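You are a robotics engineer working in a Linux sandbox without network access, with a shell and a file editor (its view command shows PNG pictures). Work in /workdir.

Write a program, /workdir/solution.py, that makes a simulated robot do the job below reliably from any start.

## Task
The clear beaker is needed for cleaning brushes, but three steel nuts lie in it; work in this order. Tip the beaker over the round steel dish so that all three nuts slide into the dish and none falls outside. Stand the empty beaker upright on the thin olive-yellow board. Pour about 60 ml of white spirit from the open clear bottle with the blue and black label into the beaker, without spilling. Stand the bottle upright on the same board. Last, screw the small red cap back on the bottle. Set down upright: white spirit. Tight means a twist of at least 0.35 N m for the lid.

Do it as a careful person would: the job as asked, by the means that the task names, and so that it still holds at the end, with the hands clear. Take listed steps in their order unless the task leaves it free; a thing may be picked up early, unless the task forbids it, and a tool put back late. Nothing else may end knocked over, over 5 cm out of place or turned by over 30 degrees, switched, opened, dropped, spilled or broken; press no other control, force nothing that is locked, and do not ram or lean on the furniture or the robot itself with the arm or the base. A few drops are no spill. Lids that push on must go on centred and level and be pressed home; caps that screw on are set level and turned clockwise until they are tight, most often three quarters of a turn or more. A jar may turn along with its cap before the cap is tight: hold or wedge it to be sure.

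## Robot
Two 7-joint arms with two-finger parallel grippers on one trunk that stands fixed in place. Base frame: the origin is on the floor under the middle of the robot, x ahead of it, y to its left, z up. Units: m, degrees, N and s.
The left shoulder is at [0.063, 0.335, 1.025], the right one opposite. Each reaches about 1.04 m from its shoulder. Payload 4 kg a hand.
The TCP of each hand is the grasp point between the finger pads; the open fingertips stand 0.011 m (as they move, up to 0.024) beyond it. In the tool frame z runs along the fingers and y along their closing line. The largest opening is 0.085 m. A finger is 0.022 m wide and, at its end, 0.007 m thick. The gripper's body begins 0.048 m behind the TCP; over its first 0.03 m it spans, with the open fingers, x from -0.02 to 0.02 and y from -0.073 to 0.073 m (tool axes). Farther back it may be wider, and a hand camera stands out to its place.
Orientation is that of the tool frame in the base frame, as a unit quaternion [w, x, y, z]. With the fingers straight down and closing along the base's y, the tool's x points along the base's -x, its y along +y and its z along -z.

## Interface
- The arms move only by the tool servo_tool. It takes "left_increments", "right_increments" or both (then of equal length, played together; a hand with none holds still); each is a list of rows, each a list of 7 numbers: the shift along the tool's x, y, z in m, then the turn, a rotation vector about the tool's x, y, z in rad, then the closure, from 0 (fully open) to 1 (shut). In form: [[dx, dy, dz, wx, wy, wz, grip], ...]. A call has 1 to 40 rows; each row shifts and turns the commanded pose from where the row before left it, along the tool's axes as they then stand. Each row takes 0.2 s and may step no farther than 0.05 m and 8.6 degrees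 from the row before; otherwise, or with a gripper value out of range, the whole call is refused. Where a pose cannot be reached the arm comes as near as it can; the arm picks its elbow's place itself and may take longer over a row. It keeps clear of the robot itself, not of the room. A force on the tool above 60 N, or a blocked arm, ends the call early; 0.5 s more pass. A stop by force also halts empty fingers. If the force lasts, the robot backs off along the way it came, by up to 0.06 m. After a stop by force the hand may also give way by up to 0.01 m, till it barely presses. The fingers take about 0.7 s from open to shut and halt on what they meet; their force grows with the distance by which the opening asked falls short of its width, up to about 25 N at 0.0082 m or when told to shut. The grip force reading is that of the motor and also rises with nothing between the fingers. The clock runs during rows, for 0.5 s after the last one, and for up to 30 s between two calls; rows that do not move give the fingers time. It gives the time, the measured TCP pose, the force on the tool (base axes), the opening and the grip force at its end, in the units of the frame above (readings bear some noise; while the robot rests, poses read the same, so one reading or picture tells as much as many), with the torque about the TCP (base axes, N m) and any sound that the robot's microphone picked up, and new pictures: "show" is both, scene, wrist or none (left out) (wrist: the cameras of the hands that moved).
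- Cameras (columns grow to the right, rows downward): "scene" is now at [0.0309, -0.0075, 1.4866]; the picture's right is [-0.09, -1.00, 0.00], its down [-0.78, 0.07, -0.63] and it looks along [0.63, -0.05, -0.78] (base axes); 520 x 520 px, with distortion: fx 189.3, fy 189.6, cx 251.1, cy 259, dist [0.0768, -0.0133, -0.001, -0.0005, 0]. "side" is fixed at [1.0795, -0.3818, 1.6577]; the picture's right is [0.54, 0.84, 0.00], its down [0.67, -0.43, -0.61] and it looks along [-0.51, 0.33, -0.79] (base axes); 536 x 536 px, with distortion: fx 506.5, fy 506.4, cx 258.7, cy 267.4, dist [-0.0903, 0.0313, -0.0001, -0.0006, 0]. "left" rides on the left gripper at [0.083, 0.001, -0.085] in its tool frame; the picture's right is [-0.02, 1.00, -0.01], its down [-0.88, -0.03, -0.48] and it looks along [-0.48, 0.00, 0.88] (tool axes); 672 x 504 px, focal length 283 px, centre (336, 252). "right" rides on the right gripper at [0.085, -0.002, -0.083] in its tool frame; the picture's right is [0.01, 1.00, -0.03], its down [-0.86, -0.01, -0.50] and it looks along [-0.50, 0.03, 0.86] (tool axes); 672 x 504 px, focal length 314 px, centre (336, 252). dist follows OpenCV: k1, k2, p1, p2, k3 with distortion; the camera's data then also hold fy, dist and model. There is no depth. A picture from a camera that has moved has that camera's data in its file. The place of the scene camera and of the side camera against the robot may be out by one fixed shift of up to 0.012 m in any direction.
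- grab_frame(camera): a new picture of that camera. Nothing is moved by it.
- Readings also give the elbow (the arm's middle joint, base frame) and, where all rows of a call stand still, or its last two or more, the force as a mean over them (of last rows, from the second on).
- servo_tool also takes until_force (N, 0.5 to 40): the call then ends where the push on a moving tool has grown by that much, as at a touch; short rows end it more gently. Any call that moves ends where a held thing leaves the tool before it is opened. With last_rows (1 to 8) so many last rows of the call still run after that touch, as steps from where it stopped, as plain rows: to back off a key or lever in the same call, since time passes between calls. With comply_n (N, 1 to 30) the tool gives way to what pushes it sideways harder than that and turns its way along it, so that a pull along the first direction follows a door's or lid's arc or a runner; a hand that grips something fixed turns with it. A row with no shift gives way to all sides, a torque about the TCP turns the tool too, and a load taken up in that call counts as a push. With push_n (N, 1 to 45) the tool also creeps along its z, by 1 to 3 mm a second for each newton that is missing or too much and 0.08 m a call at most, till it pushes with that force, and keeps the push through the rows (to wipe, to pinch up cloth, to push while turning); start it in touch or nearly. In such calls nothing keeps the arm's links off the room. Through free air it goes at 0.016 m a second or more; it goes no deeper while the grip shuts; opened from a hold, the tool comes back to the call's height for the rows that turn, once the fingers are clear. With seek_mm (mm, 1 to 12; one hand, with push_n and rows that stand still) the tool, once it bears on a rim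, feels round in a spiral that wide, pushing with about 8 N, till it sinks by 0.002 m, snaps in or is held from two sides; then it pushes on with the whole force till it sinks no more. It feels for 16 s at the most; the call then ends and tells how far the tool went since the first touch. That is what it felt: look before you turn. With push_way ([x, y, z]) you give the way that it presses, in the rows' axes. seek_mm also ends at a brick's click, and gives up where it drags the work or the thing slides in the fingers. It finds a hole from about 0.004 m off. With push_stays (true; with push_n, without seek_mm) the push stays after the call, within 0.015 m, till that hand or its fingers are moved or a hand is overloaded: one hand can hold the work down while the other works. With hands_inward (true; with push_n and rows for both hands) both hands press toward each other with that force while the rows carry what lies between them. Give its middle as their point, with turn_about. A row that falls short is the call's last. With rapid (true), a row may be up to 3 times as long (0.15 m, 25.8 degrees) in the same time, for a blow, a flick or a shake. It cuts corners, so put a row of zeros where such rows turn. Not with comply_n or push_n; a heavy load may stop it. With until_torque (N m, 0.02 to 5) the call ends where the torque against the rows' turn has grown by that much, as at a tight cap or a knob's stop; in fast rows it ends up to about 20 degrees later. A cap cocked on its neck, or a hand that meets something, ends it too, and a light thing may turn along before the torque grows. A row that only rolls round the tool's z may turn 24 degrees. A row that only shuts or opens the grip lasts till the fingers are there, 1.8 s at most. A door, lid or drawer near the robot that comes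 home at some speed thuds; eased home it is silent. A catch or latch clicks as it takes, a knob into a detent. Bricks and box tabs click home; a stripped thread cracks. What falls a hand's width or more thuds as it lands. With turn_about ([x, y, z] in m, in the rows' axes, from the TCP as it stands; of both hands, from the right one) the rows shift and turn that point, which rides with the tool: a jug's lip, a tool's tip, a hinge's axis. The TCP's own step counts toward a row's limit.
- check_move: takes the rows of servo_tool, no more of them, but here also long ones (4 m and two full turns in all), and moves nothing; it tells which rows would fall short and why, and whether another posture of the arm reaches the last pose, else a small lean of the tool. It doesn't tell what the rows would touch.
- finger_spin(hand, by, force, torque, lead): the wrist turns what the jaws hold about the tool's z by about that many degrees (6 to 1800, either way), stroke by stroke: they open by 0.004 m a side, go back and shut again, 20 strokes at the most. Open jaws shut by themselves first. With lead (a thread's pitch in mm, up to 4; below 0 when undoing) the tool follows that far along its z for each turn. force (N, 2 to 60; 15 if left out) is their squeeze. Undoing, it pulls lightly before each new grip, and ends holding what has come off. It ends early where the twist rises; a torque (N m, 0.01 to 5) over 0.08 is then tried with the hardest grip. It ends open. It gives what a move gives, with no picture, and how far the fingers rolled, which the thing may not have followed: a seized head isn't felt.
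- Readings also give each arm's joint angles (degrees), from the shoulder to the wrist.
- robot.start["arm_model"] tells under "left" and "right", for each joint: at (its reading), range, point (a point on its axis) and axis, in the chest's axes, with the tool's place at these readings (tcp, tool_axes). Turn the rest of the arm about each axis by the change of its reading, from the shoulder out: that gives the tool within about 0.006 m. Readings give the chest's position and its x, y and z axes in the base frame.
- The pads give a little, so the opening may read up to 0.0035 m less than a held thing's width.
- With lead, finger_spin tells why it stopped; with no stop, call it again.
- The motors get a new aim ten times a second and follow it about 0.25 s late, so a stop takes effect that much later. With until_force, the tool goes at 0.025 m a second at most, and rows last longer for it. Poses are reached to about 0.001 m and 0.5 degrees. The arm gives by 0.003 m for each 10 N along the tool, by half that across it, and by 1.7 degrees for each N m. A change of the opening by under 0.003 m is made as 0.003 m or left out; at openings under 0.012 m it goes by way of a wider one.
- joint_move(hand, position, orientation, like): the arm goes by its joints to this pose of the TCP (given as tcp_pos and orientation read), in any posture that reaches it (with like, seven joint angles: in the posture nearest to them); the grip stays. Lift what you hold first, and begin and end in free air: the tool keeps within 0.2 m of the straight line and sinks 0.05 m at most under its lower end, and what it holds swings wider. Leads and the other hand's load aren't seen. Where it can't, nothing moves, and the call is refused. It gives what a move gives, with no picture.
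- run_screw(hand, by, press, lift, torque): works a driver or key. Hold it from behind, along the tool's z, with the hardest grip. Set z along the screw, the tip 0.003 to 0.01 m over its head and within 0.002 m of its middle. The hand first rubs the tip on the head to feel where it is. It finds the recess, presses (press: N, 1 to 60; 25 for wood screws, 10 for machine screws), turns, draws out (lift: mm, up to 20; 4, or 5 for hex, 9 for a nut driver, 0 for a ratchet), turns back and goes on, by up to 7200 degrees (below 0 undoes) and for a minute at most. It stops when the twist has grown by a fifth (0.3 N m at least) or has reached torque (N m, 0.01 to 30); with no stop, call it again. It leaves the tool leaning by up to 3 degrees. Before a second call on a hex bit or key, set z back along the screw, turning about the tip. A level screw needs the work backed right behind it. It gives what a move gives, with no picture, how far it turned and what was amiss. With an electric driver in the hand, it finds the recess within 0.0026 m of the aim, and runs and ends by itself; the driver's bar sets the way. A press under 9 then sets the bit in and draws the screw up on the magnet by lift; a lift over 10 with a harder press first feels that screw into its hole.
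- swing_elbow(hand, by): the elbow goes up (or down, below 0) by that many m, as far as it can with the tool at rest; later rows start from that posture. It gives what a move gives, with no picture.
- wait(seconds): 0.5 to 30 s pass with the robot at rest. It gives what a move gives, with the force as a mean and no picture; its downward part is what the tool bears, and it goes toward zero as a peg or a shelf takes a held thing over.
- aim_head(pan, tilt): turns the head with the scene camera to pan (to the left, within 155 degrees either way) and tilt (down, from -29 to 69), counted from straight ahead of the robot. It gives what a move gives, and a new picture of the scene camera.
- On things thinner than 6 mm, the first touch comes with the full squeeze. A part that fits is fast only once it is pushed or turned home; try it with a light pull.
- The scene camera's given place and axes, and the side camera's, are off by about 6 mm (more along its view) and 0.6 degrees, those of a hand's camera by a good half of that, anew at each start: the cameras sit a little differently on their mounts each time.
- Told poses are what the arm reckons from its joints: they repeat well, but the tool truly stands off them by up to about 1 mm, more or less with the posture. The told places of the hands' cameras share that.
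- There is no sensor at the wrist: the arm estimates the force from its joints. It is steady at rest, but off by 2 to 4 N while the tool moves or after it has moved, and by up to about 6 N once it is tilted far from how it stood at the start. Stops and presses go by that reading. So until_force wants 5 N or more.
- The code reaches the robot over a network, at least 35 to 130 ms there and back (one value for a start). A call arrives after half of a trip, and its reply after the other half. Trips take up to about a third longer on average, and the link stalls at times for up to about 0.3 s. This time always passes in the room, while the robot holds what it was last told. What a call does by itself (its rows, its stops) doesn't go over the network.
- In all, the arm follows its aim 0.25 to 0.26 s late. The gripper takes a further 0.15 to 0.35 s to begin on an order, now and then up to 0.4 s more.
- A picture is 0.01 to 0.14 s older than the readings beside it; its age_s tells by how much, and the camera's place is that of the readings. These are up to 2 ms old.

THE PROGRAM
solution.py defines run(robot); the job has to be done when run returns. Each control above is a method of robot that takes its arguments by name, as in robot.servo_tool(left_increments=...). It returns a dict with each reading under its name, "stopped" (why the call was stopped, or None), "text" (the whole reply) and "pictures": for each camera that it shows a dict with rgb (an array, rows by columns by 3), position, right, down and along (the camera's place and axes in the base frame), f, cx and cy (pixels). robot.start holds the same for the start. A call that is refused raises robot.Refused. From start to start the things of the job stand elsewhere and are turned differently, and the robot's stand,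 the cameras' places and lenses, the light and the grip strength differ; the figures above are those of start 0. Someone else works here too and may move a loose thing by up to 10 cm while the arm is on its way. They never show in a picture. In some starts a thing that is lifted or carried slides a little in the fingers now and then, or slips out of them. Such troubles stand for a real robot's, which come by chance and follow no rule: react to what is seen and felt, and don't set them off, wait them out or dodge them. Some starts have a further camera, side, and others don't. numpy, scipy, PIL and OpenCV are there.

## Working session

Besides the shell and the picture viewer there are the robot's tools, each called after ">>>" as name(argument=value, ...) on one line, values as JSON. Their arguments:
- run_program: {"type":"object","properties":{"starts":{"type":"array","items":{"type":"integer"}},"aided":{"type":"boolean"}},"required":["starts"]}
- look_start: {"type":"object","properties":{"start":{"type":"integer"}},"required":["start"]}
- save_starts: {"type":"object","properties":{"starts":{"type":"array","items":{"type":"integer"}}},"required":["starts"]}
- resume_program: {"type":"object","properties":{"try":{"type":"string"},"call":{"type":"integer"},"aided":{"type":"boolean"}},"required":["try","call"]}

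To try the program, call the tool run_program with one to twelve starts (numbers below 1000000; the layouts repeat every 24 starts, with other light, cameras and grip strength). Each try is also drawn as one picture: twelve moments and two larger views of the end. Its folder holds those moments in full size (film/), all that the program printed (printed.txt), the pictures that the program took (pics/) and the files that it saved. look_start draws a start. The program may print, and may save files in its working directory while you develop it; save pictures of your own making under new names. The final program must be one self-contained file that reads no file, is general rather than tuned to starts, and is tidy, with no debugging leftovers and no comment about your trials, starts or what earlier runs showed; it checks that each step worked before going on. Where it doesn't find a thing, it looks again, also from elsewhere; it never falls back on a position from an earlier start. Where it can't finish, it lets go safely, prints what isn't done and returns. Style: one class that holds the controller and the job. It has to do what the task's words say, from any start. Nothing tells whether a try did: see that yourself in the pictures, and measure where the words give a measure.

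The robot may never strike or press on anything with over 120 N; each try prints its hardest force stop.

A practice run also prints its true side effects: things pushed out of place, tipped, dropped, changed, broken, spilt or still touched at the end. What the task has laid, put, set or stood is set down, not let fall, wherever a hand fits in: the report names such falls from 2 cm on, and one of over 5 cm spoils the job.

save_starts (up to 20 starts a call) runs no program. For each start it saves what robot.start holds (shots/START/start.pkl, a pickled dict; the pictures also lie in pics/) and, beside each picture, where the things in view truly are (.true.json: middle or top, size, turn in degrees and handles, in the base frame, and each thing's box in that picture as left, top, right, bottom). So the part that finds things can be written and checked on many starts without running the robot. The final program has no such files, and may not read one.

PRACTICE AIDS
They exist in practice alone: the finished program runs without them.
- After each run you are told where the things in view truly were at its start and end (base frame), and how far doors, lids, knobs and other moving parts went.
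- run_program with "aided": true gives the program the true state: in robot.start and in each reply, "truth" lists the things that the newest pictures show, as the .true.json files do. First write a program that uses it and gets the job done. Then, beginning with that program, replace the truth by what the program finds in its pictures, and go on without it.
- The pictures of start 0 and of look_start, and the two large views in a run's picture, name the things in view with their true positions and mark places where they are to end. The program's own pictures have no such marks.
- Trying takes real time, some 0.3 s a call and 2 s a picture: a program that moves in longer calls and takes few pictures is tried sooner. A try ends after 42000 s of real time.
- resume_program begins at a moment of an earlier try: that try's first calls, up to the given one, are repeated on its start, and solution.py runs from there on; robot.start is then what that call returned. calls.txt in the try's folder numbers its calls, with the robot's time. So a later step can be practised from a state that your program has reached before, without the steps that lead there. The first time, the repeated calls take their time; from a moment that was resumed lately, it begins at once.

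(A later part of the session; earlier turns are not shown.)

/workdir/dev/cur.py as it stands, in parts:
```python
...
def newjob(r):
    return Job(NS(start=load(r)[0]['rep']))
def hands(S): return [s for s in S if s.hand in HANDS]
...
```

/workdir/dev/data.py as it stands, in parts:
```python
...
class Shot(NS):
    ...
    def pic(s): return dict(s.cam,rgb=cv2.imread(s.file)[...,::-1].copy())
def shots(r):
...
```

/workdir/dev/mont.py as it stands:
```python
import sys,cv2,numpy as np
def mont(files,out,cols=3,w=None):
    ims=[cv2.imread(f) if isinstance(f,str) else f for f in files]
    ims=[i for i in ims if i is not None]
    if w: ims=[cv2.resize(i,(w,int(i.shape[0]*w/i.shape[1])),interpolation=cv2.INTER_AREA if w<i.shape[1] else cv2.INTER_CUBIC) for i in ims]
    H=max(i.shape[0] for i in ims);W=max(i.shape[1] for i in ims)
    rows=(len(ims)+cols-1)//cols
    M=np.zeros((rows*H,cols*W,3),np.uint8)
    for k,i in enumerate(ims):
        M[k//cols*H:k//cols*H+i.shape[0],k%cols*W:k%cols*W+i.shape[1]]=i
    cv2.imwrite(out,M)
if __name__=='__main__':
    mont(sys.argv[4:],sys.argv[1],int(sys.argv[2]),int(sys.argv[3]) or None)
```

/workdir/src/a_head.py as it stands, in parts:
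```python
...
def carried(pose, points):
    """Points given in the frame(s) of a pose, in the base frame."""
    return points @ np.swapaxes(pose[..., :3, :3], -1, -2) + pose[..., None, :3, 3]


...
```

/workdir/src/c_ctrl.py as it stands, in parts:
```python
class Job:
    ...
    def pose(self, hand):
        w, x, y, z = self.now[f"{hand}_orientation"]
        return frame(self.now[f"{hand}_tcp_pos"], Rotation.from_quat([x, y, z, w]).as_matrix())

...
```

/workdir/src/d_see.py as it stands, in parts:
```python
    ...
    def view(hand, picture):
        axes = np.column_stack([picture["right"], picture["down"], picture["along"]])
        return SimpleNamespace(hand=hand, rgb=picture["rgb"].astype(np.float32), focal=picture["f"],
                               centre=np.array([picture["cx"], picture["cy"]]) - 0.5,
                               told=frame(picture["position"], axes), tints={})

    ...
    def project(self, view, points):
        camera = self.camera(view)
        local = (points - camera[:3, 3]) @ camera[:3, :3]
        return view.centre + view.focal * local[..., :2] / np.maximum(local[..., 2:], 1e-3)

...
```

```bash
cd /workdir && cat src/d_see.py src/e_job.py
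```

```text
    # ---------------------------------------------------------------- perception

    @staticmethod
    def view(hand, picture):
        axes = np.column_stack([picture["right"], picture["down"], picture["along"]])
        return SimpleNamespace(hand=hand, rgb=picture["rgb"].astype(np.float32), focal=picture["f"],
                               centre=np.array([picture["cx"], picture["cy"]]) - 0.5,
                               told=frame(picture["position"], axes), tints={})

    def look(self, hand):
        return self.view(hand, self.robot.grab_frame(camera=hand)["pictures"][hand])

    def camera(self, view):
        error = self.mount_error[view.hand]
        return view.told @ frame(error[:3], Rotation.from_rotvec(error[3:]).as_matrix())

    def project(self, view, points):
        camera = self.camera(view)
        local = (points - camera[:3, 3]) @ camera[:3, :3]
        return view.centre + view.focal * local[..., :2] / np.maximum(local[..., 2:], 1e-3)

    def sample(self, view, image, points):
        """The image's values at a two-dimensional array of points; nan outside the picture."""
        pixels = np.clip(self.project(view, points), -9, 9999).astype(np.float32)
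        return cv2.remap(image, pixels, None, cv2.INTER_LINEAR, borderValue=(np.nan,) * 4)

    def cast(self, view, pixels, height):
        """Where the rays through these pixels meet a level plane."""
        camera = self.camera(view)
        rays = np.c_[(pixels - view.centre) / view.focal, np.ones(len(pixels))] @ camera[:3, :3].T
        return camera[:3, 3] + rays * (height - camera[2, 3]) / rays[:, 2:]

    def votes(self, views, colour, points):
        """In how many of the views each of these points has a colour."""
        return sum(self.sample(view, self.tinted(view, colour), points) > 0.5 for view in views)

    def tinted(self, view, colour):
        if colour not in view.tints:
            view.tints[colour] = tint(view.rgb / self.white[view.hand], colour)
        return view.tints[colour]

    def balance(self, views):
        """Take the bench's colour as each camera's white."""
        points = lattice(np.arange(0.6, 0.85, 0.01), np.arange(-0.3, 0.6, 0.01), self.bench)
        for hand in HANDS:
            seen = [self.sample(view, view.rgb, points) for view in views if view.hand == hand]
            self.white[hand] = np.nanmedian(seen, axis=(0, 1, 2))

    def matches(self, views):
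        """Pairs of views, with the pixels at which both show the same stains of the bench."""
        pitch, corner = 0.0015, np.array([0.45, -0.55, self.bench])
        points = corner + pitch * lattice(np.arange(370), np.arange(870), 0)
        seeds = np.float32(np.mgrid[20:850:16, 20:350:16].reshape(2, -1).T)
        maps = []
        for view in views:
            grey = np.nan_to_num(self.sample(view, self.tinted(view, "grey"), points), nan=-9)
            plain = (np.abs(grey) < 0.7) & (self.votes([view], "olive", points) == 0)
            plain = cv2.blur(np.float32(plain), (35, 35)) > 0.99
            grain = blurred(grey, 1.2) - blurred(grey, 5)
            grain /= np.sqrt(blurred(grain**2, 9)) + 1e-4
            maps.append((view, np.uint8(np.clip(128 + 40 * grain, 0, 255)),
                         plain[tuple(np.int32(seeds.T[::-1]))]))
        for (first, one, clear), (second, other, also) in combinations(maps, 2):
            here = seeds[clear & also]
            if first.hand == second.hand and len(here) > 5 or len(here) > 5:
                there, found, error = cv2.calcOpticalFlowPyrLK(one, other, here, None,
                                                               winSize=(31, 31), maxLevel=2)
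                good = (found[:, 0] > 0) & (error[:, 0] < 22)
                yield [(view, self.project(view, corner + pitch * np.c_[at[good, ::-1], 0 * at[good, 0]]))
                       for view, at in ((first, here), (second, there))]

    def calibrate(self, views):
        """Find the bench's height and how the cameras truly sit on the hands."""
        def misfit(values):
            self.bench = values[12]
            self.mount_error = dict(zip(HANDS, values[:12].reshape(2, 6)))
            gaps = [np.subtract(*(self.cast(*side, self.bench)[:, :2] for side in pair)).ravel()
                    for pair in pairs]
            return np.concatenate([*gaps, 0.15 * values[:12]])

        heights = np.arange(0.66, 0.86, 0.005)
        self.bench = heights.mean()
        self.balance(views)
        grids = [lattice(np.arange(0.4, 1, 0.005), np.arange(-0.6, 0.7, 0.005), z) for z in heights]
        self.bench = heights[np.argmax([np.sum(self.votes(views, "olive", grid) ** 3) / np.sum(self.votes(views, "olive", grid)) for grid in grids])]
        values = np.append(np.zeros(12), self.bench)
        for _ in range(2):
            pairs = list(self.matches(views))
            values = least_squares(misfit, values, loss="cauchy", f_scale=0.001).x
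            self.dbg = misfit(values)

    def find_back(self, views):
        """The front of the green machine limits how far the hands may reach."""
        grid = np.dstack([*np.mgrid[0.6:1.25:0.005, -0.3:0.9:0.005], np.full((130, 240), self.bench)])
        votes = 0
        for view in views:
            red, green, blue = np.moveaxis(self.sample(view, view.rgb, grid), -1, 0)
            votes = votes + (green > 1.4 * red + 4) * (green > 1.1 * blue)
        points = grid[cv2.medianBlur(np.uint8(votes >= 2), 5) > 0]
        depths = points @ heading(np.arange(-16, 17)).T
        fronts = np.percentile(depths, 0.3, axis=0)
        best = np.argmax(np.sum(depths < fronts + 0.015, axis=0))
        self.back = heading(best - 16), fronts[best] - 0.045

    def survey(self):
        views = [self.view(hand, self.robot.start["pictures"][hand]) for hand in HANDS]
        for hand in LOOKOUTS:
            self.swing_to(hand, self.lookout(hand))
        for hand, index in product(LOOKOUTS, (1, 2, 0)):
            self.swing_to(hand, self.lookout(hand, index))
            views.append(self.look(hand))
        self.calibrate(views)
        self.find_back(views)
        self.find_things(views)

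    # ---------------------------------------------------------------- handling

    def lookout(self, hand, index=0):
        place, yaw, pitch = LOOKOUTS[hand][index]
        return frame(place, aim(yaw, pitch))

    def approach(self, hand, name, styles):
        """Bring the open fingers round a standing thing, watching it on the way."""
        for _ in range(4):
            grasp = self.side_grasp(hand, name, self.at[name], styles)
            self.travel(hand, self.overlook(grasp))
            if self.track(name, hand) > 0.02:
                continue
            grasp[:2, 3] = self.at[name][:2]
            self.move(hand, [backed(grasp, STAND_OFF + 0.015, 0.03), backed(grasp, STAND_OFF)])
            if self.track(name, hand) > 0.012:
                self.move(hand, [self.overlook(grasp)])
                continue
            grasp[:2, 3] = self.at[name][:2]
            self.move(hand, [backed(grasp, STAND_OFF - 0.015), grasp], step=0.012)
            if self.track(name, hand) < 0.008:
                return
            self.withdraw(hand)
        raise RuntimeError(f"the {name} does not stay in one place")

    def withdraw(self, hand):
        """Open the fingers and take them from round a standing thing."""
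        self.jaws(hand, JAW_SPAN)
        grasp = self.goal[hand]
        self.move(hand, [backed(grasp, STAND_OFF), self.overlook(grasp)], step=0.018)

    def close_on(self, hand, name):
        if name == "bottle":
            self.squeeze(hand, 14)
        else:
            self.pinch(hand, name, 0.0)
        across = self.goal[hand][:3, 1]
        self.at[name] += across * (across @ (self.pose(hand)[:3, 3] - self.at[name]))

    def lift(self, hand, name):
        """Grip the thing between the fingers and raise it a little."""
        self.close_on(hand, name)
        seat = np.linalg.inv(self.pose(hand)) @ frame(self.at.pop(name))
        self.load[hand] = SimpleNamespace(name=name, seat=seat)
        self.move(hand, [shifted(self.goal[hand], CARRY_HEIGHT * UP)], step=0.008)
        self.check_load(hand)

    def take(self, hand, name, styles):
        if self.load[hand] is None:
            self.approach(hand, name, styles)
            self.lift(hand, name)

    def carry(self, hand, pose):
        self.move(hand, self.route(hand, self.goal[hand], pose)[1], step=0.02)
        self.check_load(hand)

    def spot(self, name):
        """Where on the board a thing is to stand; the bottle gets the end that is handier."""
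        ends = [self.board.middle + side * (self.board.length / 2 - 0.054) * self.board.axis
                for side in (-1, 1)]
        shun = self.shoulder["right"] if name == "beaker" else self.at["beaker"]
        return max(ends, key=lambda end: np.linalg.norm(end - shun))

    def on_board(self, name):
        offset = self.at[name] - self.board.middle
        along, across = abs(offset @ self.board.axis), abs(offset @ np.cross(UP, self.board.axis))
        return max(along - self.board.length / 2, across - self.board.width / 2) < -0.03

    def set_down(self, hand):
        """Lower the load till it stands, and let go of it."""
        if not self.lower(hand, CARRY_HEIGHT + 0.02):
            raise RuntimeError("nothing bears the load")
        load, self.load[hand] = self.load[hand], None
        self.at[load.name] = (self.pose(hand) @ load.seat)[:3, 3]
        self.jaws(hand, JAW_SPAN)
        self.move(hand, [backed(self.goal[hand], STAND_OFF, 0.002)], step=0.015)

    def put_on_board(self, hand):
        name = self.load[hand].name
        for _ in range(4):
            spot, plans = self.spot(name), []
            for skew in range(-60, 61, 10):
                pose = self.upright(hand, spot, self.bearing(hand, spot) + skew)
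                way = [backed(pose, share * STAND_OFF) for share in (0, 0.5, 1)]
                plans.append((self.cost(hand, way) + (skew / 60) ** 2, pointing(pose)))
            hover = self.upright(hand, spot + (CARRY_HEIGHT - 0.004) * UP, min(plans)[1])
            if gap(self.goal[hand], hover)[0] < 0.006:
                break
            self.carry(hand, hover)
            self.track_board()
        self.move(hand, [self.upright(hand, spot + 0.01 * UP, pointing(self.goal[hand]))])
        self.set_down(hand)
        self.track(name, hand)
        self.move(hand, [backed(self.goal[hand], 0.02, 0.03)])
        if not self.on_board(name):
            raise RuntimeError(f"the {name} does not stand on the board")

    def bring_over(self, hand, name, stages, sides):
        """Carry the load to a receiver and tilt it through all stages up to 60 degrees."""
        for _ in range(4):
            style = self.tipping(hand, name, stages, sides)
            self.carry(hand, self.tilted(hand, self.at[name], stages[0], *style))
            if self.track(name, *HANDS) > 0.015:
                continue
            way = [self.tilted(hand, self.at[name], stage, *style)
                   for stage in stages if stage[0] <= 60]
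            self.move(hand, way, step=0.02, swing=5)
            self.check_load(hand)
            if self.track(name, *HANDS) < 0.015:
                return style
            self.move(hand, way[::-1], step=0.02, swing=5)
        raise RuntimeError(f"the {name} does not stay in one place")

    # ---------------------------------------------------------------- the job

    def empty_beaker(self):
        self.take("left", "beaker", BEAKER_GRASPS)
        style = self.bring_over("left", "dish", TIP_STAGES, (50, -50, 60, -60, 40, -40))
        way = [self.tilted("left", self.at["dish"], stage, *style) for stage in TIP_STAGES]
        self.move("left", way[2:5], swing=5)
        self.move("left", way[5:], swing=2)
        self.now = self.robot.wait(seconds=0.5)
        self.move("left", way[::-1], step=0.02)
        if not self.beaker_is_empty():
            raise RuntimeError("a nut is still in the beaker")

    def stand_beaker(self):
        self.take("left", "beaker", BEAKER_GRASPS)
        self.put_on_board("left")

    def watch_beaker(self):
        """Put the left camera where it sees the beaker's wall and the bottle's mouth."""
        foot, plans = self.at["beaker"], []
        for skew in range(-40, 21, 10):
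            pose = backed(frame(foot, aim(self.bearing("left", foot) + skew, 5)), 0.10, 0.075)
            plans.append((self.cost("left", [pose]) + ((skew + 10) / 40) ** 2, pose))
        self.travel("left", min(plans, key=lambda plan: plan[0])[1])
        self.track("beaker", "left")

    def pour(self):
        self.watch_beaker()
        self.take("right", "bottle", BOTTLE_GRASPS)
        style = self.bring_over("right", "beaker", POUR_STAGES, (70, 80, 60, 50))
        self.meter(style)
        way = [self.tilted("right", self.at["beaker"], stage, *style) for stage in POUR_STAGES]
        self.move("right", way[3::-1], step=0.02, swing=5)

    def stand_bottle(self):
        self.travel("left", self.lookout("left", 1))
        self.take("right", "bottle", BOTTLE_GRASPS)
        self.put_on_board("right")

    def cap_plan(self):
        """The best grasp on the cap, and the yaws at which a stroke begins and ends."""
        cap, neck, plans = self.at["cap"], self.at["bottle"] + CAP_SEAT * UP, []
        for rank, (pitch, stroke) in enumerate(CAP_GRASPS):
            sine, cosine = np.sin(np.radians(pitch)), np.cos(np.radians(pitch))
            tool = frame([-0.012 * cosine, 0, 0.004 + 0.023 * sine + 0.011 * cosine], aim(0, pitch))
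            picks, strokes = [], []
            for skew in range(-90, 91, 15):
                grasp = frame(cap, turn(UP, self.bearing("right", cap) + skew)) @ tool
                way = [grasp, shifted(grasp, 0.05 * UP), shifted(grasp, 0.11 * UP)]
                picks.append((self.cost("right", way, ignore=["cap"], floor=0) + (skew / 90) ** 2,
                              grasp))
                yaws = self.bearing("right", neck) + skew + np.linspace(stroke, -stroke, 5) / 2
                way = [frame(neck, turn(UP, yaw)) @ tool for yaw in yaws]
                strokes.append((self.cost("right", way, ignore=["bottle"]) + (skew / 90) ** 2,
                                yaws[[0, -1]]))
            pick, swing = (min(each, key=lambda plan: plan[0]) for each in (picks, strokes))
            plans.append((pick[0] + swing[0] + 0.3 * rank, pick[1], swing[1]))
        return min(plans, key=lambda plan: plan[0])[1:]

    def take_cap(self):
        """Pick up the cap; gives the yaws at which a stroke begins and ends."""
        for _ in range(4):
            grasp, yaws = self.cap_plan()
            self.travel("right", shifted(grasp, 0.11 * UP))
            if self.track("cap", "right") > 0.02:
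                continue
            grasp, yaws = self.cap_plan()
            place, self.opening["right"] = self.at["cap"], 0.062
            self.move("right", [shifted(grasp, 0.03 * UP)], step=0.02)
            if self.track("cap", "right") > 0.012:
                continue
            grasp = shifted(grasp, self.at["cap"] - place)
            self.move("right", [shifted(grasp, 0.02 * UP), grasp], step=0.008)
            if self.track("cap", "right") < 0.004:
                self.lift("right", "cap")
                return yaws
        raise RuntimeError("the cap does not stay in one place")

    def seat_cap(self, yaw):
        """Set the cap level on the neck."""
        def over(clearance):
            return self.upright("right", self.at["bottle"] + (CAP_SEAT + clearance) * UP, yaw)

        def seated():
            return abs(self.pose("right")[2, 3] - over(0)[2, 3]) < 0.007

        self.travel("right", over(0.06))
        for _ in range(4):
            self.check_load("right")
            self.track("bottle", "right")
            self.move("right", [over(0.04), over(0.024)], step=0.01)
            self.track("bottle", "right")
            if self.lower("right", 0.034, force=7):
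                if not seated():
                    down = self.goal["right"][:3, :3].T @ -UP
                    self.servo("right", [self.goal["right"]] * 2, push_n=7, seek_mm=4,
                               push_way=down.tolist())
                    self.goal["right"] = self.pose("right")
                if seated():
                    return
            self.move("right", [over(0.06)], step=0.01)
        raise RuntimeError("the cap does not go on the neck")

    def twist(self, angle, **options):
        """Turn the right hand about the neck, following the thread."""
        angles = np.linspace(0, angle, int(abs(angle) / 6) + 2)[1:]
        poses = [shifted(turned(self.goal["right"], self.neck, UP, each), each / 360 * 0.003 * UP)
                 for each in angles]
        return self.servo("right", poses, **options)

    def screw_cap(self, stroke):
        """Turn the cap stroke by stroke till the hand on the bottle feels that it is tight."""
        self.neck = (self.goal["right"] @ self.load["right"].seat)[:3, 3]
        self.load["right"] = None
        parts, total = int(np.ceil(stroke / 45)), 0
        while total < 900:
            idle, begin = self.now["left_wrist_torque"][2], pointing(self.goal["right"])
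            for _ in range(parts):
                self.twist(-stroke / parts, until_torque=1.2)
                total += stroke / parts
                if idle - self.now["left_wrist_torque"][2] > 0.42:
                    return total
            self.jaws("right", 0.048)
            self.twist((begin - pointing(self.goal["right"])) % 360)
            self.pinch("right", "cap", 0.0)
        raise RuntimeError("the cap does not get tight")

    def cap_bottle(self):
        self.travel("right", self.lookout("right"))
        self.approach("left", "bottle", STEADYING_GRASPS)
        self.close_on("left", "bottle")
        if self.load["right"] is None:
            self.stroke = self.take_cap()
        begin, end = self.stroke
        self.seat_cap(begin)
        self.screw_cap(begin - end)
        self.jaws("right", 0.062)
        self.move("right", [shifted(self.goal["right"], 0.06 * UP)], step=0.015)
        self.withdraw("left")
        self.travel("right", self.lookout("right"))
        self.travel("left", self.lookout("left", 1))
        self.track("bottle", *HANDS)
        self.track("beaker", *HANDS)

    def recover(self):
        """After a mishap: note what has left a hand, and take the empty hands clear."""
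        for hand in HANDS:
            load = self.load[hand]
            if load is not None and not self.holds(hand):
                foot = (self.pose(hand) @ load.seat)[:3, 3]
                self.at[load.name], self.load[hand] = np.array([*foot[:2], self.bench]), None
            if self.load[hand] is None and self.opening[hand] < JAW_SPAN:
                self.withdraw(hand)

    def holds(self, hand):
        width, felt = self.jaws(hand, self.opening[hand])
        return felt > 5 and width > 1.5 * RADIUS[self.load[hand].name]

    def run(self):
        steps = [("find the things", self.survey),
                 ("tip the nuts into the dish", self.empty_beaker),
                 ("stand the beaker on the board", self.stand_beaker),
                 ("pour 60 ml of white spirit", self.pour),
                 ("stand the bottle on the board", self.stand_bottle),
                 ("screw the cap on", self.cap_bottle)]
        mishaps = 0
        while steps and mishaps < 3:
            try:
                steps[0][1]()
                steps.pop(0)
                mishaps = 0
            except (LookupError, RuntimeError, self.robot.Refused) as trouble:
                print(f"Could not {steps[0][0]}: {trouble}")
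                mishaps += 1
                self.recover()
        print("Not done: " + "; ".join(what for what, _ in steps) if steps else "The job is done.")


def run(robot):
    Job(robot).run()
```

```bash
cd /workdir && cat dev/wrap.py dev/data.py dev/cur.py dev/t_cal.py dev/lg.py dev/build.sh dev/state.py
```

```text
# ======== practice wrapper
import pickle, time, traceback, inspect
np.set_printoptions(precision=4, suppress=True, linewidth=170)
NAMES = {'beaker': 'lab beaker', 'dish': 'steel parts dish', 'bottle': 'white spirit bottle', 'cap': 'lid', 'board': 'painted hardboard offcut'}
class Spy:
    def __init__(s, r):
        s.job = None; s.r = r; s.start = r.start; s.Refused = r.Refused; s.log = []; s.T = {}; s.n = 0; s.clock = 0; s.fresh = {}
        s.note('start', {}, r.start)
    def note(s, name, kw, rep):
        tag = '/'.join(f.function for f in inspect.stack(0)[2:12][::-1] if f.function not in ('run', 'call', '<module>', '<listcomp>', 'main', '_run_module_as_main', '_run_code'))
        d = {k: v for k, v in rep.items() if k not in ('pictures', 'text')}
        d['cams'] = {c: {k: v for k, v in p.items() if k != 'rgb'} for c, p in (rep.get('pictures') or {}).items()}
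        s.log.append(dict(n=s.n, call=name, kw=kw, tag=tag, rep=d))
        s.clock = rep.get('clock', s.clock)
        if rep.get('pictures'):
            for t in rep.get('truth') or []:
                s.T[t['name']] = t; s.fresh[t['name']] = s.n
            s.nuts = [t['centre'] for t in rep.get('truth') or [] if 'nut' in t['name']]
        if rep.get('heard'): print('  HEARD', s.n, tag, rep['heard'])
        if rep.get('stopped') and 'as much as was asked' not in rep['stopped']: print('  STOP', s.n, tag[-40:], s.clock, rep['stopped'][11:100])
        for k in rep:
            if 'out of reach' in k: print('  REACH', s.n, tag, k[:60], str(rep[k])[:60])
    def __getattr__(s, name):
        def call(**kw):
            if s.job: s.log[-1]['state'] = pickle.dumps({k: v for k, v in vars(s.job).items() if k not in ('robot', 'now', 'views', 'recent')})
            s.n += 1
            try: rep = getattr(s.r, name)(**kw)
            except s.Refused as e:
                print('  REFUSED', s.n, name, str(e)[:150]); raise
            s.note(name, kw, rep); return rep
        return call
def tfoot(t): return np.array([*t['centre'][:2], t['foot_top_z'][0]])
class Stub(Job):
    def calibrate(s, views): s.bench = s.robot.T[NAMES['board']]['foot_top_z'][0]
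    def find_things(s, views):
        for n in RADIUS: s.at[n] = tfoot(s.robot.T[NAMES[n]])
        s.setboard(); print('back', azimuth(s.back[0]).round(), round(s.back[1], 3))
    def setboard(s):
        t = s.robot.T[NAMES['board']]
        m = np.array([*t['centre'][:2], s.bench + .004])
        if s.board and np.linalg.norm(m - s.board.middle) > .002: print('  MOVED board', s.robot.n, m - s.board.middle)
        s.board = SimpleNamespace(middle=m, axis=heading(t['yaw'] + 90), length=t['size'][1], width=t['size'][0])
    def track_board(s):
        for h in HANDS: s.look(h)
        s.setboard()
    def track(s, name, *hands):
        n0 = s.robot.n
        for h in hands: s.look(h)
        for c in ('scene', OTHER[hands[0]]):
            if s.robot.fresh[NAMES[name]] <= n0: s.robot.grab_frame(camera=c)
        t = s.robot.T[NAMES[name]]
        if s.robot.fresh[NAMES[name]] <= n0: print('  unseen', name, s.robot.n); return 0
        old, s.at[name] = s.at[name], tfoot(t)
        d = np.linalg.norm((old - s.at[name])[:2])
        if d > .003 or t['tilt'] > 2: print('  MOVED', name, s.robot.n, s.robot.log[-1]['tag'], s.at[name] - old, t['tilt'])
        return d
    def check_load(s, hand):
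        n0 = s.robot.n
        for h in HANDS: s.look(h)
        L = s.load[hand]; t = s.robot.T[NAMES[L.name]]; P = s.pose(hand) @ L.seat
        if s.robot.fresh[NAMES[L.name]] > n0:
            e = np.array(t['centre']) - carried(P, HEIGHT[L.name] / 2 * UP[None])[0]
            dt = t['tilt'] - np.degrees(np.arccos(min(1, P[2, 2])))
            if np.linalg.norm(e) > .003 or abs(dt) > 2: print('  INHAND', L.name, s.robot.n, s.robot.log[-1]['tag'], (P[:3, :3].T @ e).round(3), round(dt), s.now[hand + '_grip_width'], s.now[hand + '_grip_force'])
        if s.now[hand + '_grip_width'] < 1.5 * RADIUS[L.name] or s.now[hand + '_grip_force'] < 5: raise RuntimeError('lost ' + L.name)
    def beaker_is_empty(s):
        s.look('left')
        if len(s.robot.nuts) < 3: s.robot.grab_frame(camera='scene')
        print('nuts', (np.array(s.robot.nuts).reshape(-1, 3) - s.at['dish']).round(3).tolist())
        return True
    def meter(s, style):
        way = [s.tilted('right', s.at['beaker'], st, *style) for st in POUR_STAGES[3:]]
        pass
    def screw_cap(s, stroke):
        T = s.robot.T
        def rep(tag):
            s.look('right'); s.look('left'); L, B = T['lid'], T[NAMES['bottle']]
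            print(tag, np.array(L['centre']) - tfoot(B), L['yaw'], L['tilt'], 'bottle', B['yaw'], B['tilt'], s.now['left_grip_width'], s.now['left_grip_force'])
        rep('seated'); r = Job.screw_cap(s, stroke); rep('screwed %s' % r)
def logged(name):
    def f(s, *a, **k):
        out = getattr(Job, name)(s, *a, **k)
        if name == 'route' and out[0] > 2: print('  route cost %.1f' % out[0], s.robot.n)
        if name == 'tipping':
            way = [s.tilted(a[0], s.at[a[1]], st, *out) for st in a[2]]
            c = s.cost(a[0], way, s.load[a[0]])
            if c > (8 if a[1] == 'dish' else 2) or out[0] != a[3][0]: print(' tipping', a[1], out[0], round(out[1]), 'cost %.1f' % c)
        if name == 'side_grasp':
            c = s.cost(a[0], [out, backed(out, .035), backed(out, .07), s.overlook(out)], ignore=[a[1]])
            if c > 1: print(' grasp', a[0], a[1], round(pointing(out)), 'cost %.1f' % c)
        if name == 'cap_plan' and s.robot.log[-1]['call'] == 'grab_frame': print(' cap plan pitch', round(np.degrees(np.arcsin(-out[0][2, 2] * .99999))), 'yaw', round(pointing(out[0])), out[1].round())
        return out
    return f
for _n in ('route', 'tipping', 'side_grasp', 'cap_plan'): setattr(Stub, _n, logged(_n))
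KIND = Stub
def main(job): job.run()
def run(robot):
    spy = Spy(robot); t0 = time.time()
    try:
        job = spy.job = KIND(spy); main(job)

    except Exception: traceback.print_exc(limit=-3)
    finally:
        pickle.dump(spy.log, open('log.pkl', 'wb')); print('calls', spy.n, 'clock', spy.clock, 'real', round(time.time() - t0))
import sys,glob,os,pickle,cv2,numpy as np
from types import SimpleNamespace as NS
from lg import load
NAMES={'beaker':'lab beaker','dish':'steel parts dish','bottle':'white spirit bottle','cap':'lid','board':'painted hardboard offcut'}
def runs(pat='01[256]'):
    return sorted((os.path.basename(os.path.dirname(p)) for p in glob.glob(f'/workdir/runs/{pat}_*/log.pkl')),key=lambda r:int(r.split('start')[1]))
class Shot(NS):
    @property
    def pic(s): return dict(s.cam,rgb=cv2.imread(s.file)[...,::-1].copy())
def shots(r):
    L=load(r);out=[];F={c:sorted(glob.glob(f'/workdir/runs/{r}/pics/*_{c}.png'),key=lambda f:int(os.path.basename(f).split('_')[0])) for c in('left','right','scene','side')};now=None
    for e in L:
        if 'clock' in e['rep']: now=e['rep']
        for c,cam in e['rep']['cams'].items():
            if not F[c]: continue
            T={k:t for t in e['rep'].get('truth') or [] for k,v in NAMES.items() if t['name']==v}
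            out.append(Shot(run=r,n=e['n'],tag=e['tag'].replace('_run_module_as_main/','').replace('_run_code/',''),hand=c,cam=cam,file=F[c].pop(0),T=T,now=now,state=e.get('state')))
    return out
def foot(t): return np.array([*t['centre'][:2],t['foot_top_z'][0]])
if __name__=='__main__':
    from mont import mont
    S=[s for s in shots(sys.argv[1]) if s.hand in('left','right')]
    S=[s for s in S if s.n in eval(sys.argv[2])]
    A=[]
    for s in S:
        im=cv2.imread(s.file);cv2.putText(im,'%d %s %s'%(s.n,s.hand[0],s.tag[-40:]),(5,20),0,.7,(0,255,0),2);A.append(im)
    mont(A,'/tmp/a.png',int(sys.argv[3]),int(sys.argv[4]))
import glob
exec(compile(''.join(open(f).read() for f in sorted(glob.glob('/workdir/src/*.py'))),'/workdir/solution.py','exec'))
from data import *
import time
def newjob(r):
    return Job(NS(start=load(r)[0]['rep']))
def hands(S): return [s for s in S if s.hand in HANDS]
def pmap(f,xs):
    import multiprocessing as mp
    cv2.setNumThreads(1)
    with mp.get_context('fork').Pool(2) as p: return p.map(f,xs,1)
from cur import *
def caperr(j,S):
    out=[]
    for s in S:
        if s.hand=='right' and 'take_cap/track' in s.tag and 'cap' in s.T:
            v=j.view(s.hand,s.pic);c=np.array(s.T['cap']['centre']);uv=j.project(v,c)
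            n,lab,st,cen=cv2.connectedComponentsWithStats(np.uint8(j.tinted(v,'red')>.5));k=lab[int(uv[1]),int(uv[0])]
            M=np.vstack([c+.0175*heading(np.arange(0,360,10.))+z*UP for z in(-.011,.011)])
            m=cv2.moments(cv2.convexHull(np.float32(j.project(v,M))));e=cen[k]-[m['m10']/m['m00'],m['m01']/m['m00']]
            out.append(e/v.focal*np.linalg.norm(c-v.told[:3,3])*1e3)
    return np.array(out).round(1).tolist()
def one(r):
    S=hands(shots(r));j=newjob(r);t=time.time()
    V=[j.view(s.hand,s.pic) for s in S if s.n==0 or s.tag.startswith('survey')]
    j.calibrate(V);t=time.time()-t
    z=[foot(s.T['board'])[2] for s in S if 'board' in s.T][0]
    print(r[9:],'dz %.1f n %d med %.2f t %.1f'%((j.bench-z)*1e3,len(j.dbg)/2,np.median(np.abs(j.dbg))*1e3,t),(j.mount_error['right']*1e3).round(),caperr(j,S),flush=True)
    return r,dict(bench=j.bench,mount_error=j.mount_error,white=j.white)
pickle.dump(dict(pmap(one,runs())),open('/tmp/cal.pkl','wb'))
import pickle,sys,glob,numpy as np
np.set_printoptions(precision=4,suppress=True,linewidth=200)
def load(r): return pickle.load(open(f'/workdir/runs/{r}/log.pkl','rb'))
if __name__=='__main__':
    L=load(sys.argv[1]);a,b=int(sys.argv[2]),int(sys.argv[3]);h=sys.argv[4];nm=sys.argv[5:] 
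    o='left' if h=='right' else 'right'
    for e in L[a:b]:
        r=e['rep'];s='%d %s %s'%(e['n'],e['call'][:5],'/'.join(e['tag'].split('/')[-3:]))
        if 'clock' in r: s+=' t%.1f %s F%s T%s w%s %s oT%s %s'%(r['clock'],r[h+'_tcp_pos'],r[h+'_ft_force'],r[h+'_wrist_torque'][2],r[h+'_grip_width'],r[h+'_grip_force'],r[o+'_wrist_torque'][2],'STOP' if r['stopped'] else '')
        for t in r.get('truth') or []:
            if any(n in t['name'] for n in nm) and r['cams']: s+=' %s %s %s'%(t['centre'],t['yaw'],t['tilt'])
        print(s)
#!/bin/sh
# usage: build.sh [extra files appended]
cd /workdir && cat src/*.py "$@" > solution.py && python3 -c "import solution"
import sys,base64
from lg import load
e=[e for e in load(sys.argv[1]) if e['n']==int(sys.argv[2])][0]
open('/workdir/dev/_state.py','w').write("import base64\nSTATE=pickle.loads(base64.b64decode(%r))\n"%base64.b64encode(e['state']).decode())
```

```bash
cd /workdir && ls runs/015_start13 runs/015_start13/pics | head -70; ls shots | head -30; ls shots/0 shots/0/pics; cat shots/0/pics/000_left.json; du -sh runs shots
```

```text
runs/015_start13:
calls.txt
film
film.png
log.pkl
pics
printed.txt
solution.py

runs/015_start13/pics:
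000_left.json
000_left.png
000_right.json
000_right.png
000_scene.json
000_scene.png
000_side.json
000_side.png
006_right.json
006_right.png
009_right.json
009_right.png
011_right.json
011_right.png
014_left.json
014_left.png
016_left.json
016_left.png
019_left.json
019_left.png
021_left.json
021_left.png
024_left.json
024_left.png
026_left.json
026_left.png
030_left.json
030_left.png
031_right.json
031_right.png
033_left.json
033_left.png
034_right.json
034_right.png
035_left.json
035_left.png
036_right.json
036_right.png
039_left.json
039_left.png
040_right.json
040_right.png
041_left.json
041_left.png
042_right.json
042_right.png
049_left.json
049_left.png
051_left.json
051_left.png
052_right.json
052_right.png
053_left.json
053_left.png
054_right.json
054_right.png
061_left.json
061_left.png
065_left.json
065_left.png
0
1
10
11
12
13
14
15
16
17
18
19
2
20
21
22
23
24
25
3
4
48
49
5
6
7
8
9
shots/0:
pics
start.pkl

shots/0/pics:
000_left.json
000_left.png
000_left.true.json
000_right.json
000_right.png
000_right.true.json
000_scene.json
000_scene.png
000_scene.true.json
000_side.json
000_side.png
000_side.true.json
{"position": [0.3768, 0.0236, 1.2731], "right": [0.0223, 0.9996, 0.0134], "down": [0.8769, -0.0259, 0.48], "along": [0.4802, 0.0011, -0.8772], "f": 282.6, "cx": 336.0, "cy": 252.0, "age_s": 0.034}1.1G	runs
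145M	shots
```

```bash
cd /workdir/dev && python3 -c "
from data import *
for s in shots('015_start13'): print(s.n,s.hand[0],s.tag[-45:],end=' | ')
" && python3 data.py 015_start13 "range(0,20)" 3 600
```

```text
0 s  | 0 r  | 0 l  | 0 s  | 4 r survey/look | 6 r survey/look | 8 r survey/look | 10 l survey/look | 12 l survey/look | 14 l survey/look | 16 l empty_beaker/take/approach/track/look | 18 l empty_beaker/take/approach/track/look | 20 l empty_beaker/take/approach/track/look | 23 l empty_beaker/take/lift/check_load/look | 24 r empty_beaker/take/lift/check_load/look | 26 l empty_beaker/bring_over/carry/check_load/look | 27 r empty_beaker/bring_over/carry/check_load/look | 28 l empty_beaker/bring_over/track/look | 29 r empty_beaker/bring_over/track/look | 31 l empty_beaker/bring_over/check_load/look | 32 r empty_beaker/bring_over/check_load/look | 33 l empty_beaker/bring_over/track/look | 34 r empty_beaker/bring_over/track/look | 39 l empty_beaker/beaker_is_empty/look | 41 l and_beaker/put_on_board/carry/check_load/look | 42 r and_beaker/put_on_board/carry/check_load/look | 43 l stand_beaker/put_on_board/track_board/look | 44 r stand_beaker/put_on_board/track_board/look | 49 l stand_beaker/put_on_board/track/look | 53 l pour/watch_beaker/track/look | 55 r pour/take/approach/track/look | 57 r pour/take/approach/track/look | 59 r pour/take/approach/track/look | 63 l pour/take/lift/check_load/look | 64 r pour/take/lift/check_load/look | 66 l pour/bring_over/carry/check_load/look | 67 r pour/bring_over/carry/check_load/look | 68 l pour/bring_over/track/look | 69 r pour/bring_over/track/look | 71 l pour/bring_over/check_load/look | 72 r pour/bring_over/check_load/look | 73 l pour/bring_over/track/look | 74 r pour/bring_over/track/look | 80 l and_bottle/put_on_board/carry/check_load/look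 | 81 r and_bottle/put_on_board/carry/check_load/look | 82 l stand_bottle/put_on_board/track_board/look | 83 r stand_bottle/put_on_board/track_board/look | 88 r stand_bottle/put_on_board/track/look | 93 l cap_bottle/approach/track/look | 95 l cap_bottle/approach/track/look | 97 l cap_bottle/approach/track/look | 102 r cap_bottle/take_cap/track/look | 104 r cap_bottle/take_cap/track/look | 106 r cap_bottle/take_cap/track/look | 109 l cap_bottle/take_cap/lift/check_load/look | 110 r cap_bottle/take_cap/lift/check_load/look | 114 l cap_bottle/seat_cap/check_load/look | 115 r cap_bottle/seat_cap/check_load/look | 116 r cap_bottle/seat_cap/track/look | 118 r cap_bottle/seat_cap/track/look | 120 r cap_bottle/screw_cap/rep/look | 121 l cap_bottle/screw_cap/rep/look | 133 r cap_bottle/screw_cap/rep/look | 134 l cap_bottle/screw_cap/rep/look | 141 l cap_bottle/track/look | 142 r cap_bottle/track/look | 143 l cap_bottle/track/look | 144 r cap_bottle/track/look | 
```

View /tmp/a.png

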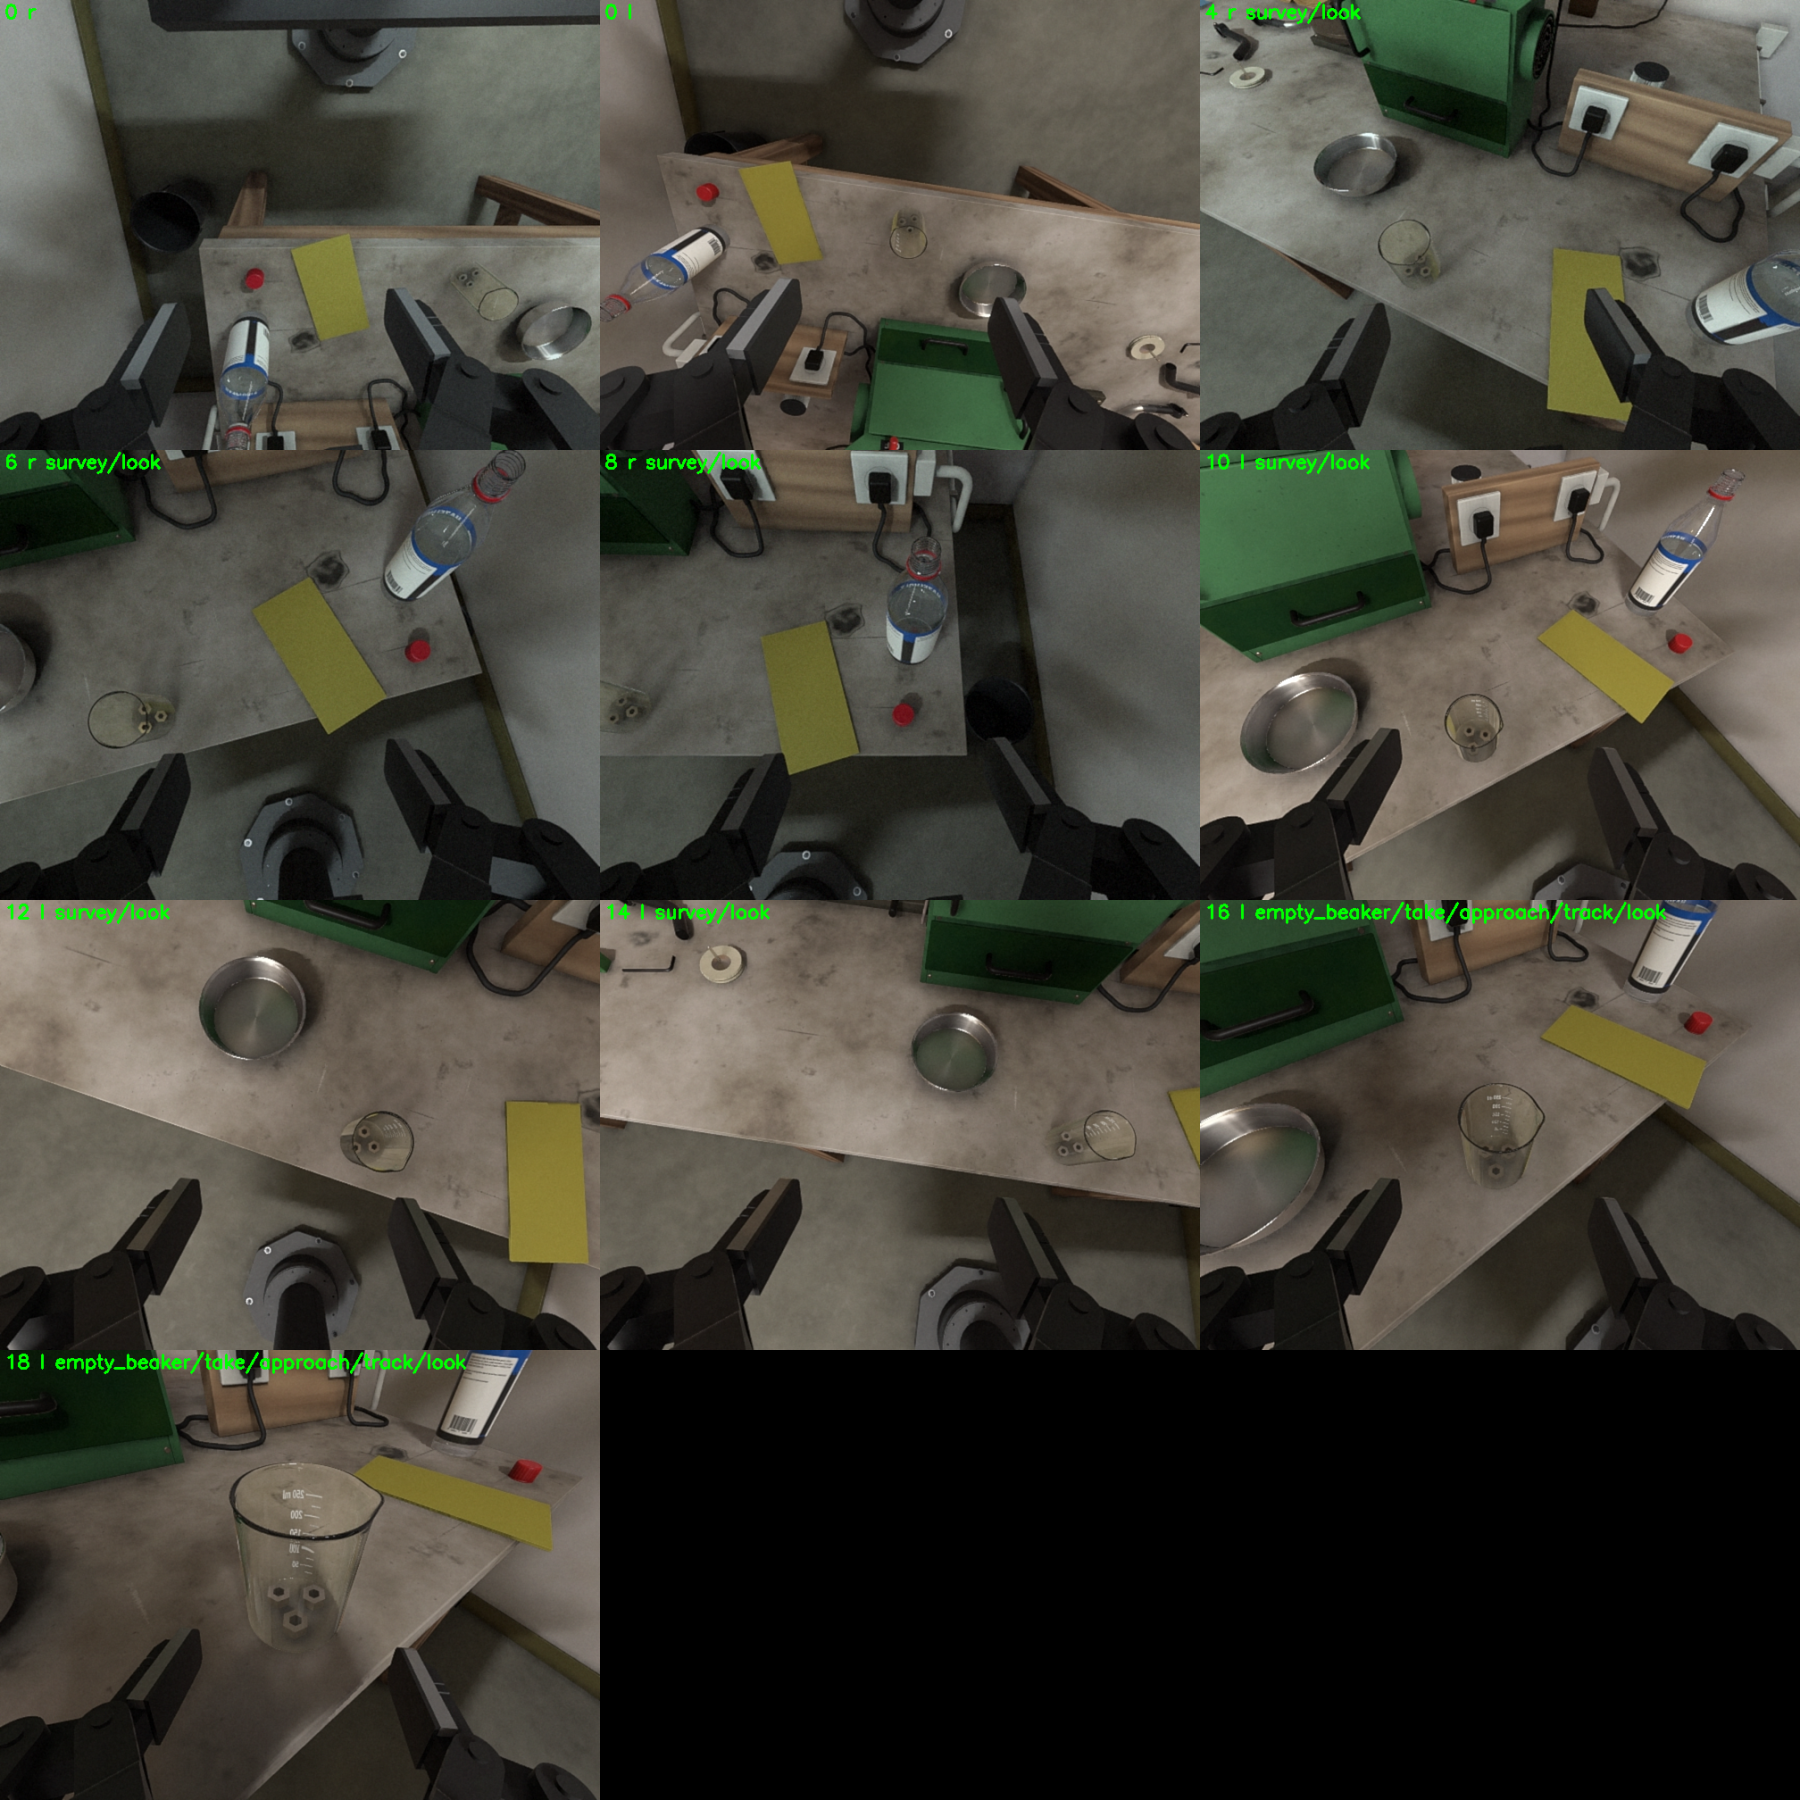

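```bash
cd /workdir/dev && cat > t_fing.py <<'EOF'
from cur import *
from mont import mont
A=[]
for r,hand in (('015_start13','left'),('016_start17','right')):
    S=[s for s in hands(shots(r)) if s.hand==hand and (s.n==0 or s.tag.startswith('survey'))];j=newjob(r)
    G=0
    for s in S:
        j.now=s.now;v=j.view(hand,s.pic);M=np.linalg.inv(j.pose(hand))@v.told
        print(M[:3,3].round(4),Rotation.from_matrix(M[:3,:3]).as_rotvec(degrees=True).round(2),s.cam.get('age_s'),s.now[hand+'_grip_width'],v.focal)
    g=np.mean([np.log(s.pic['rgb'].astype(np.float32)+8) for s in S],0)
    im=np.uint8(np.clip((g-2.8)*120,0,255))[...,::-1]
    for side in(-1,1):
        P=np.array([[.011,.0495,-.02],[.011,.0495,.011],[.011,.0425,.011],[-.011,.0425,.011],[-.011,.0425,-.026]])*[1,side,1]
        uv=j.project(v,carried(j.pose(hand),P));c=uv.mean(0).astype(int)-[55,50];k=4
        crop=cv2.resize(im[c[1]:c[1]+140,c[0]:c[0]+110],None,fx=k,fy=k,interpolation=cv2.INTER_CUBIC)
        cv2.polylines(crop,[np.int32(((uv-c+.5)*k-.5)*16)],False,(0,255,0),1,cv2.LINE_AA,4);A.append(crop)
cv2.imwrite('/tmp/a.png',np.hstack(A))
EOF
python3 t_fing.py
```

```text
[ 0.0771 -0.0009 -0.0798] [-18.69 -20.66  83.76] 0.113 0.0851 285.3
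[ 0.0773 -0.0009 -0.0796] [-18.76 -20.65  83.68] 0.093 0.0851 285.3
[ 0.0773 -0.0007 -0.0795] [-18.77 -20.68  83.71] 0.095 0.0851 285.3
[ 0.0773 -0.001  -0.0798] [-18.7  -20.63  83.7 ] 0.093 0.0851 285.3
[ 0.0746  0.0002 -0.0793] [-14.93 -18.1   93.98] 0.021 0.0851 337.9
[ 0.0748 -0.0001 -0.0794] [-15.15 -18.09  93.96] 0.034 0.0851 337.9
[ 0.0748 -0.0001 -0.0791] [-15.11 -18.1   93.94] 0.038 0.0851 337.9
[ 0.0747 -0.0003 -0.0791] [-15.14 -17.94  93.97] 0.031 0.0851 337.9
```

View /tmp/a.png

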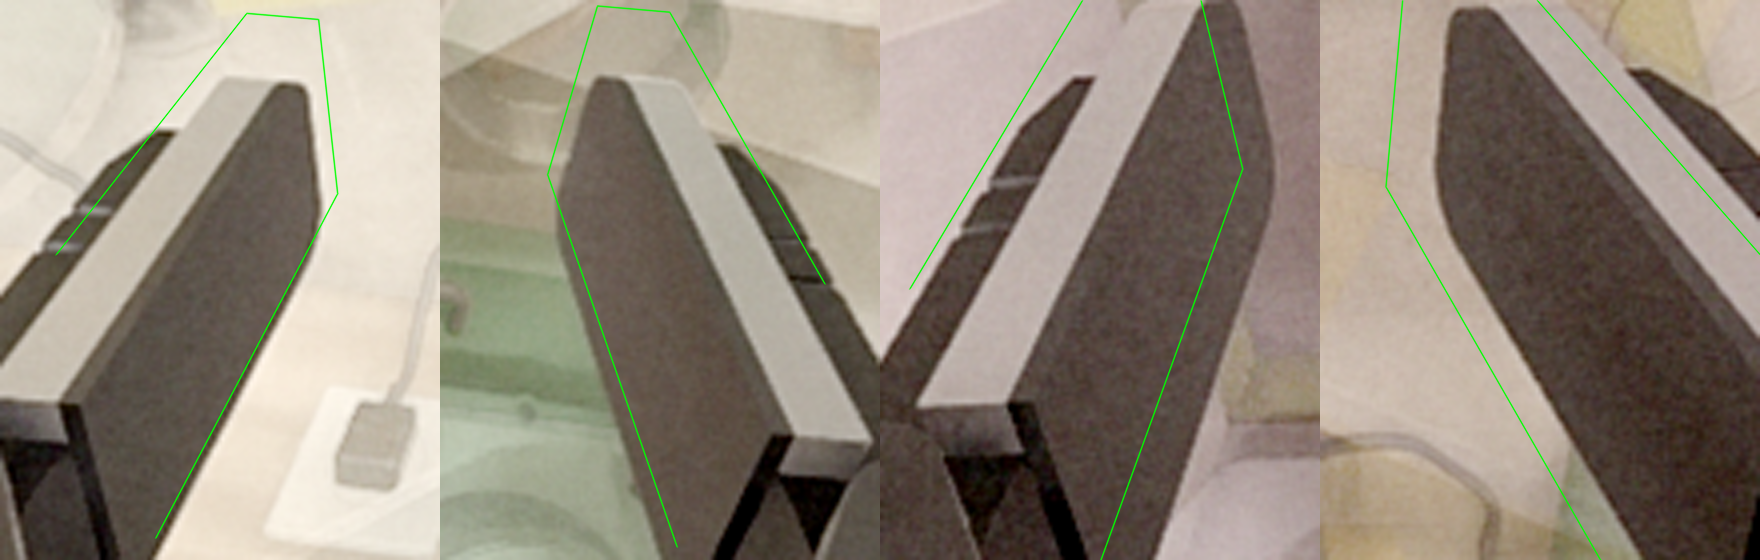

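```bash
ls /workdir/dev/t_fing.py
```

```text
/workdir/dev/t_fing.py
```

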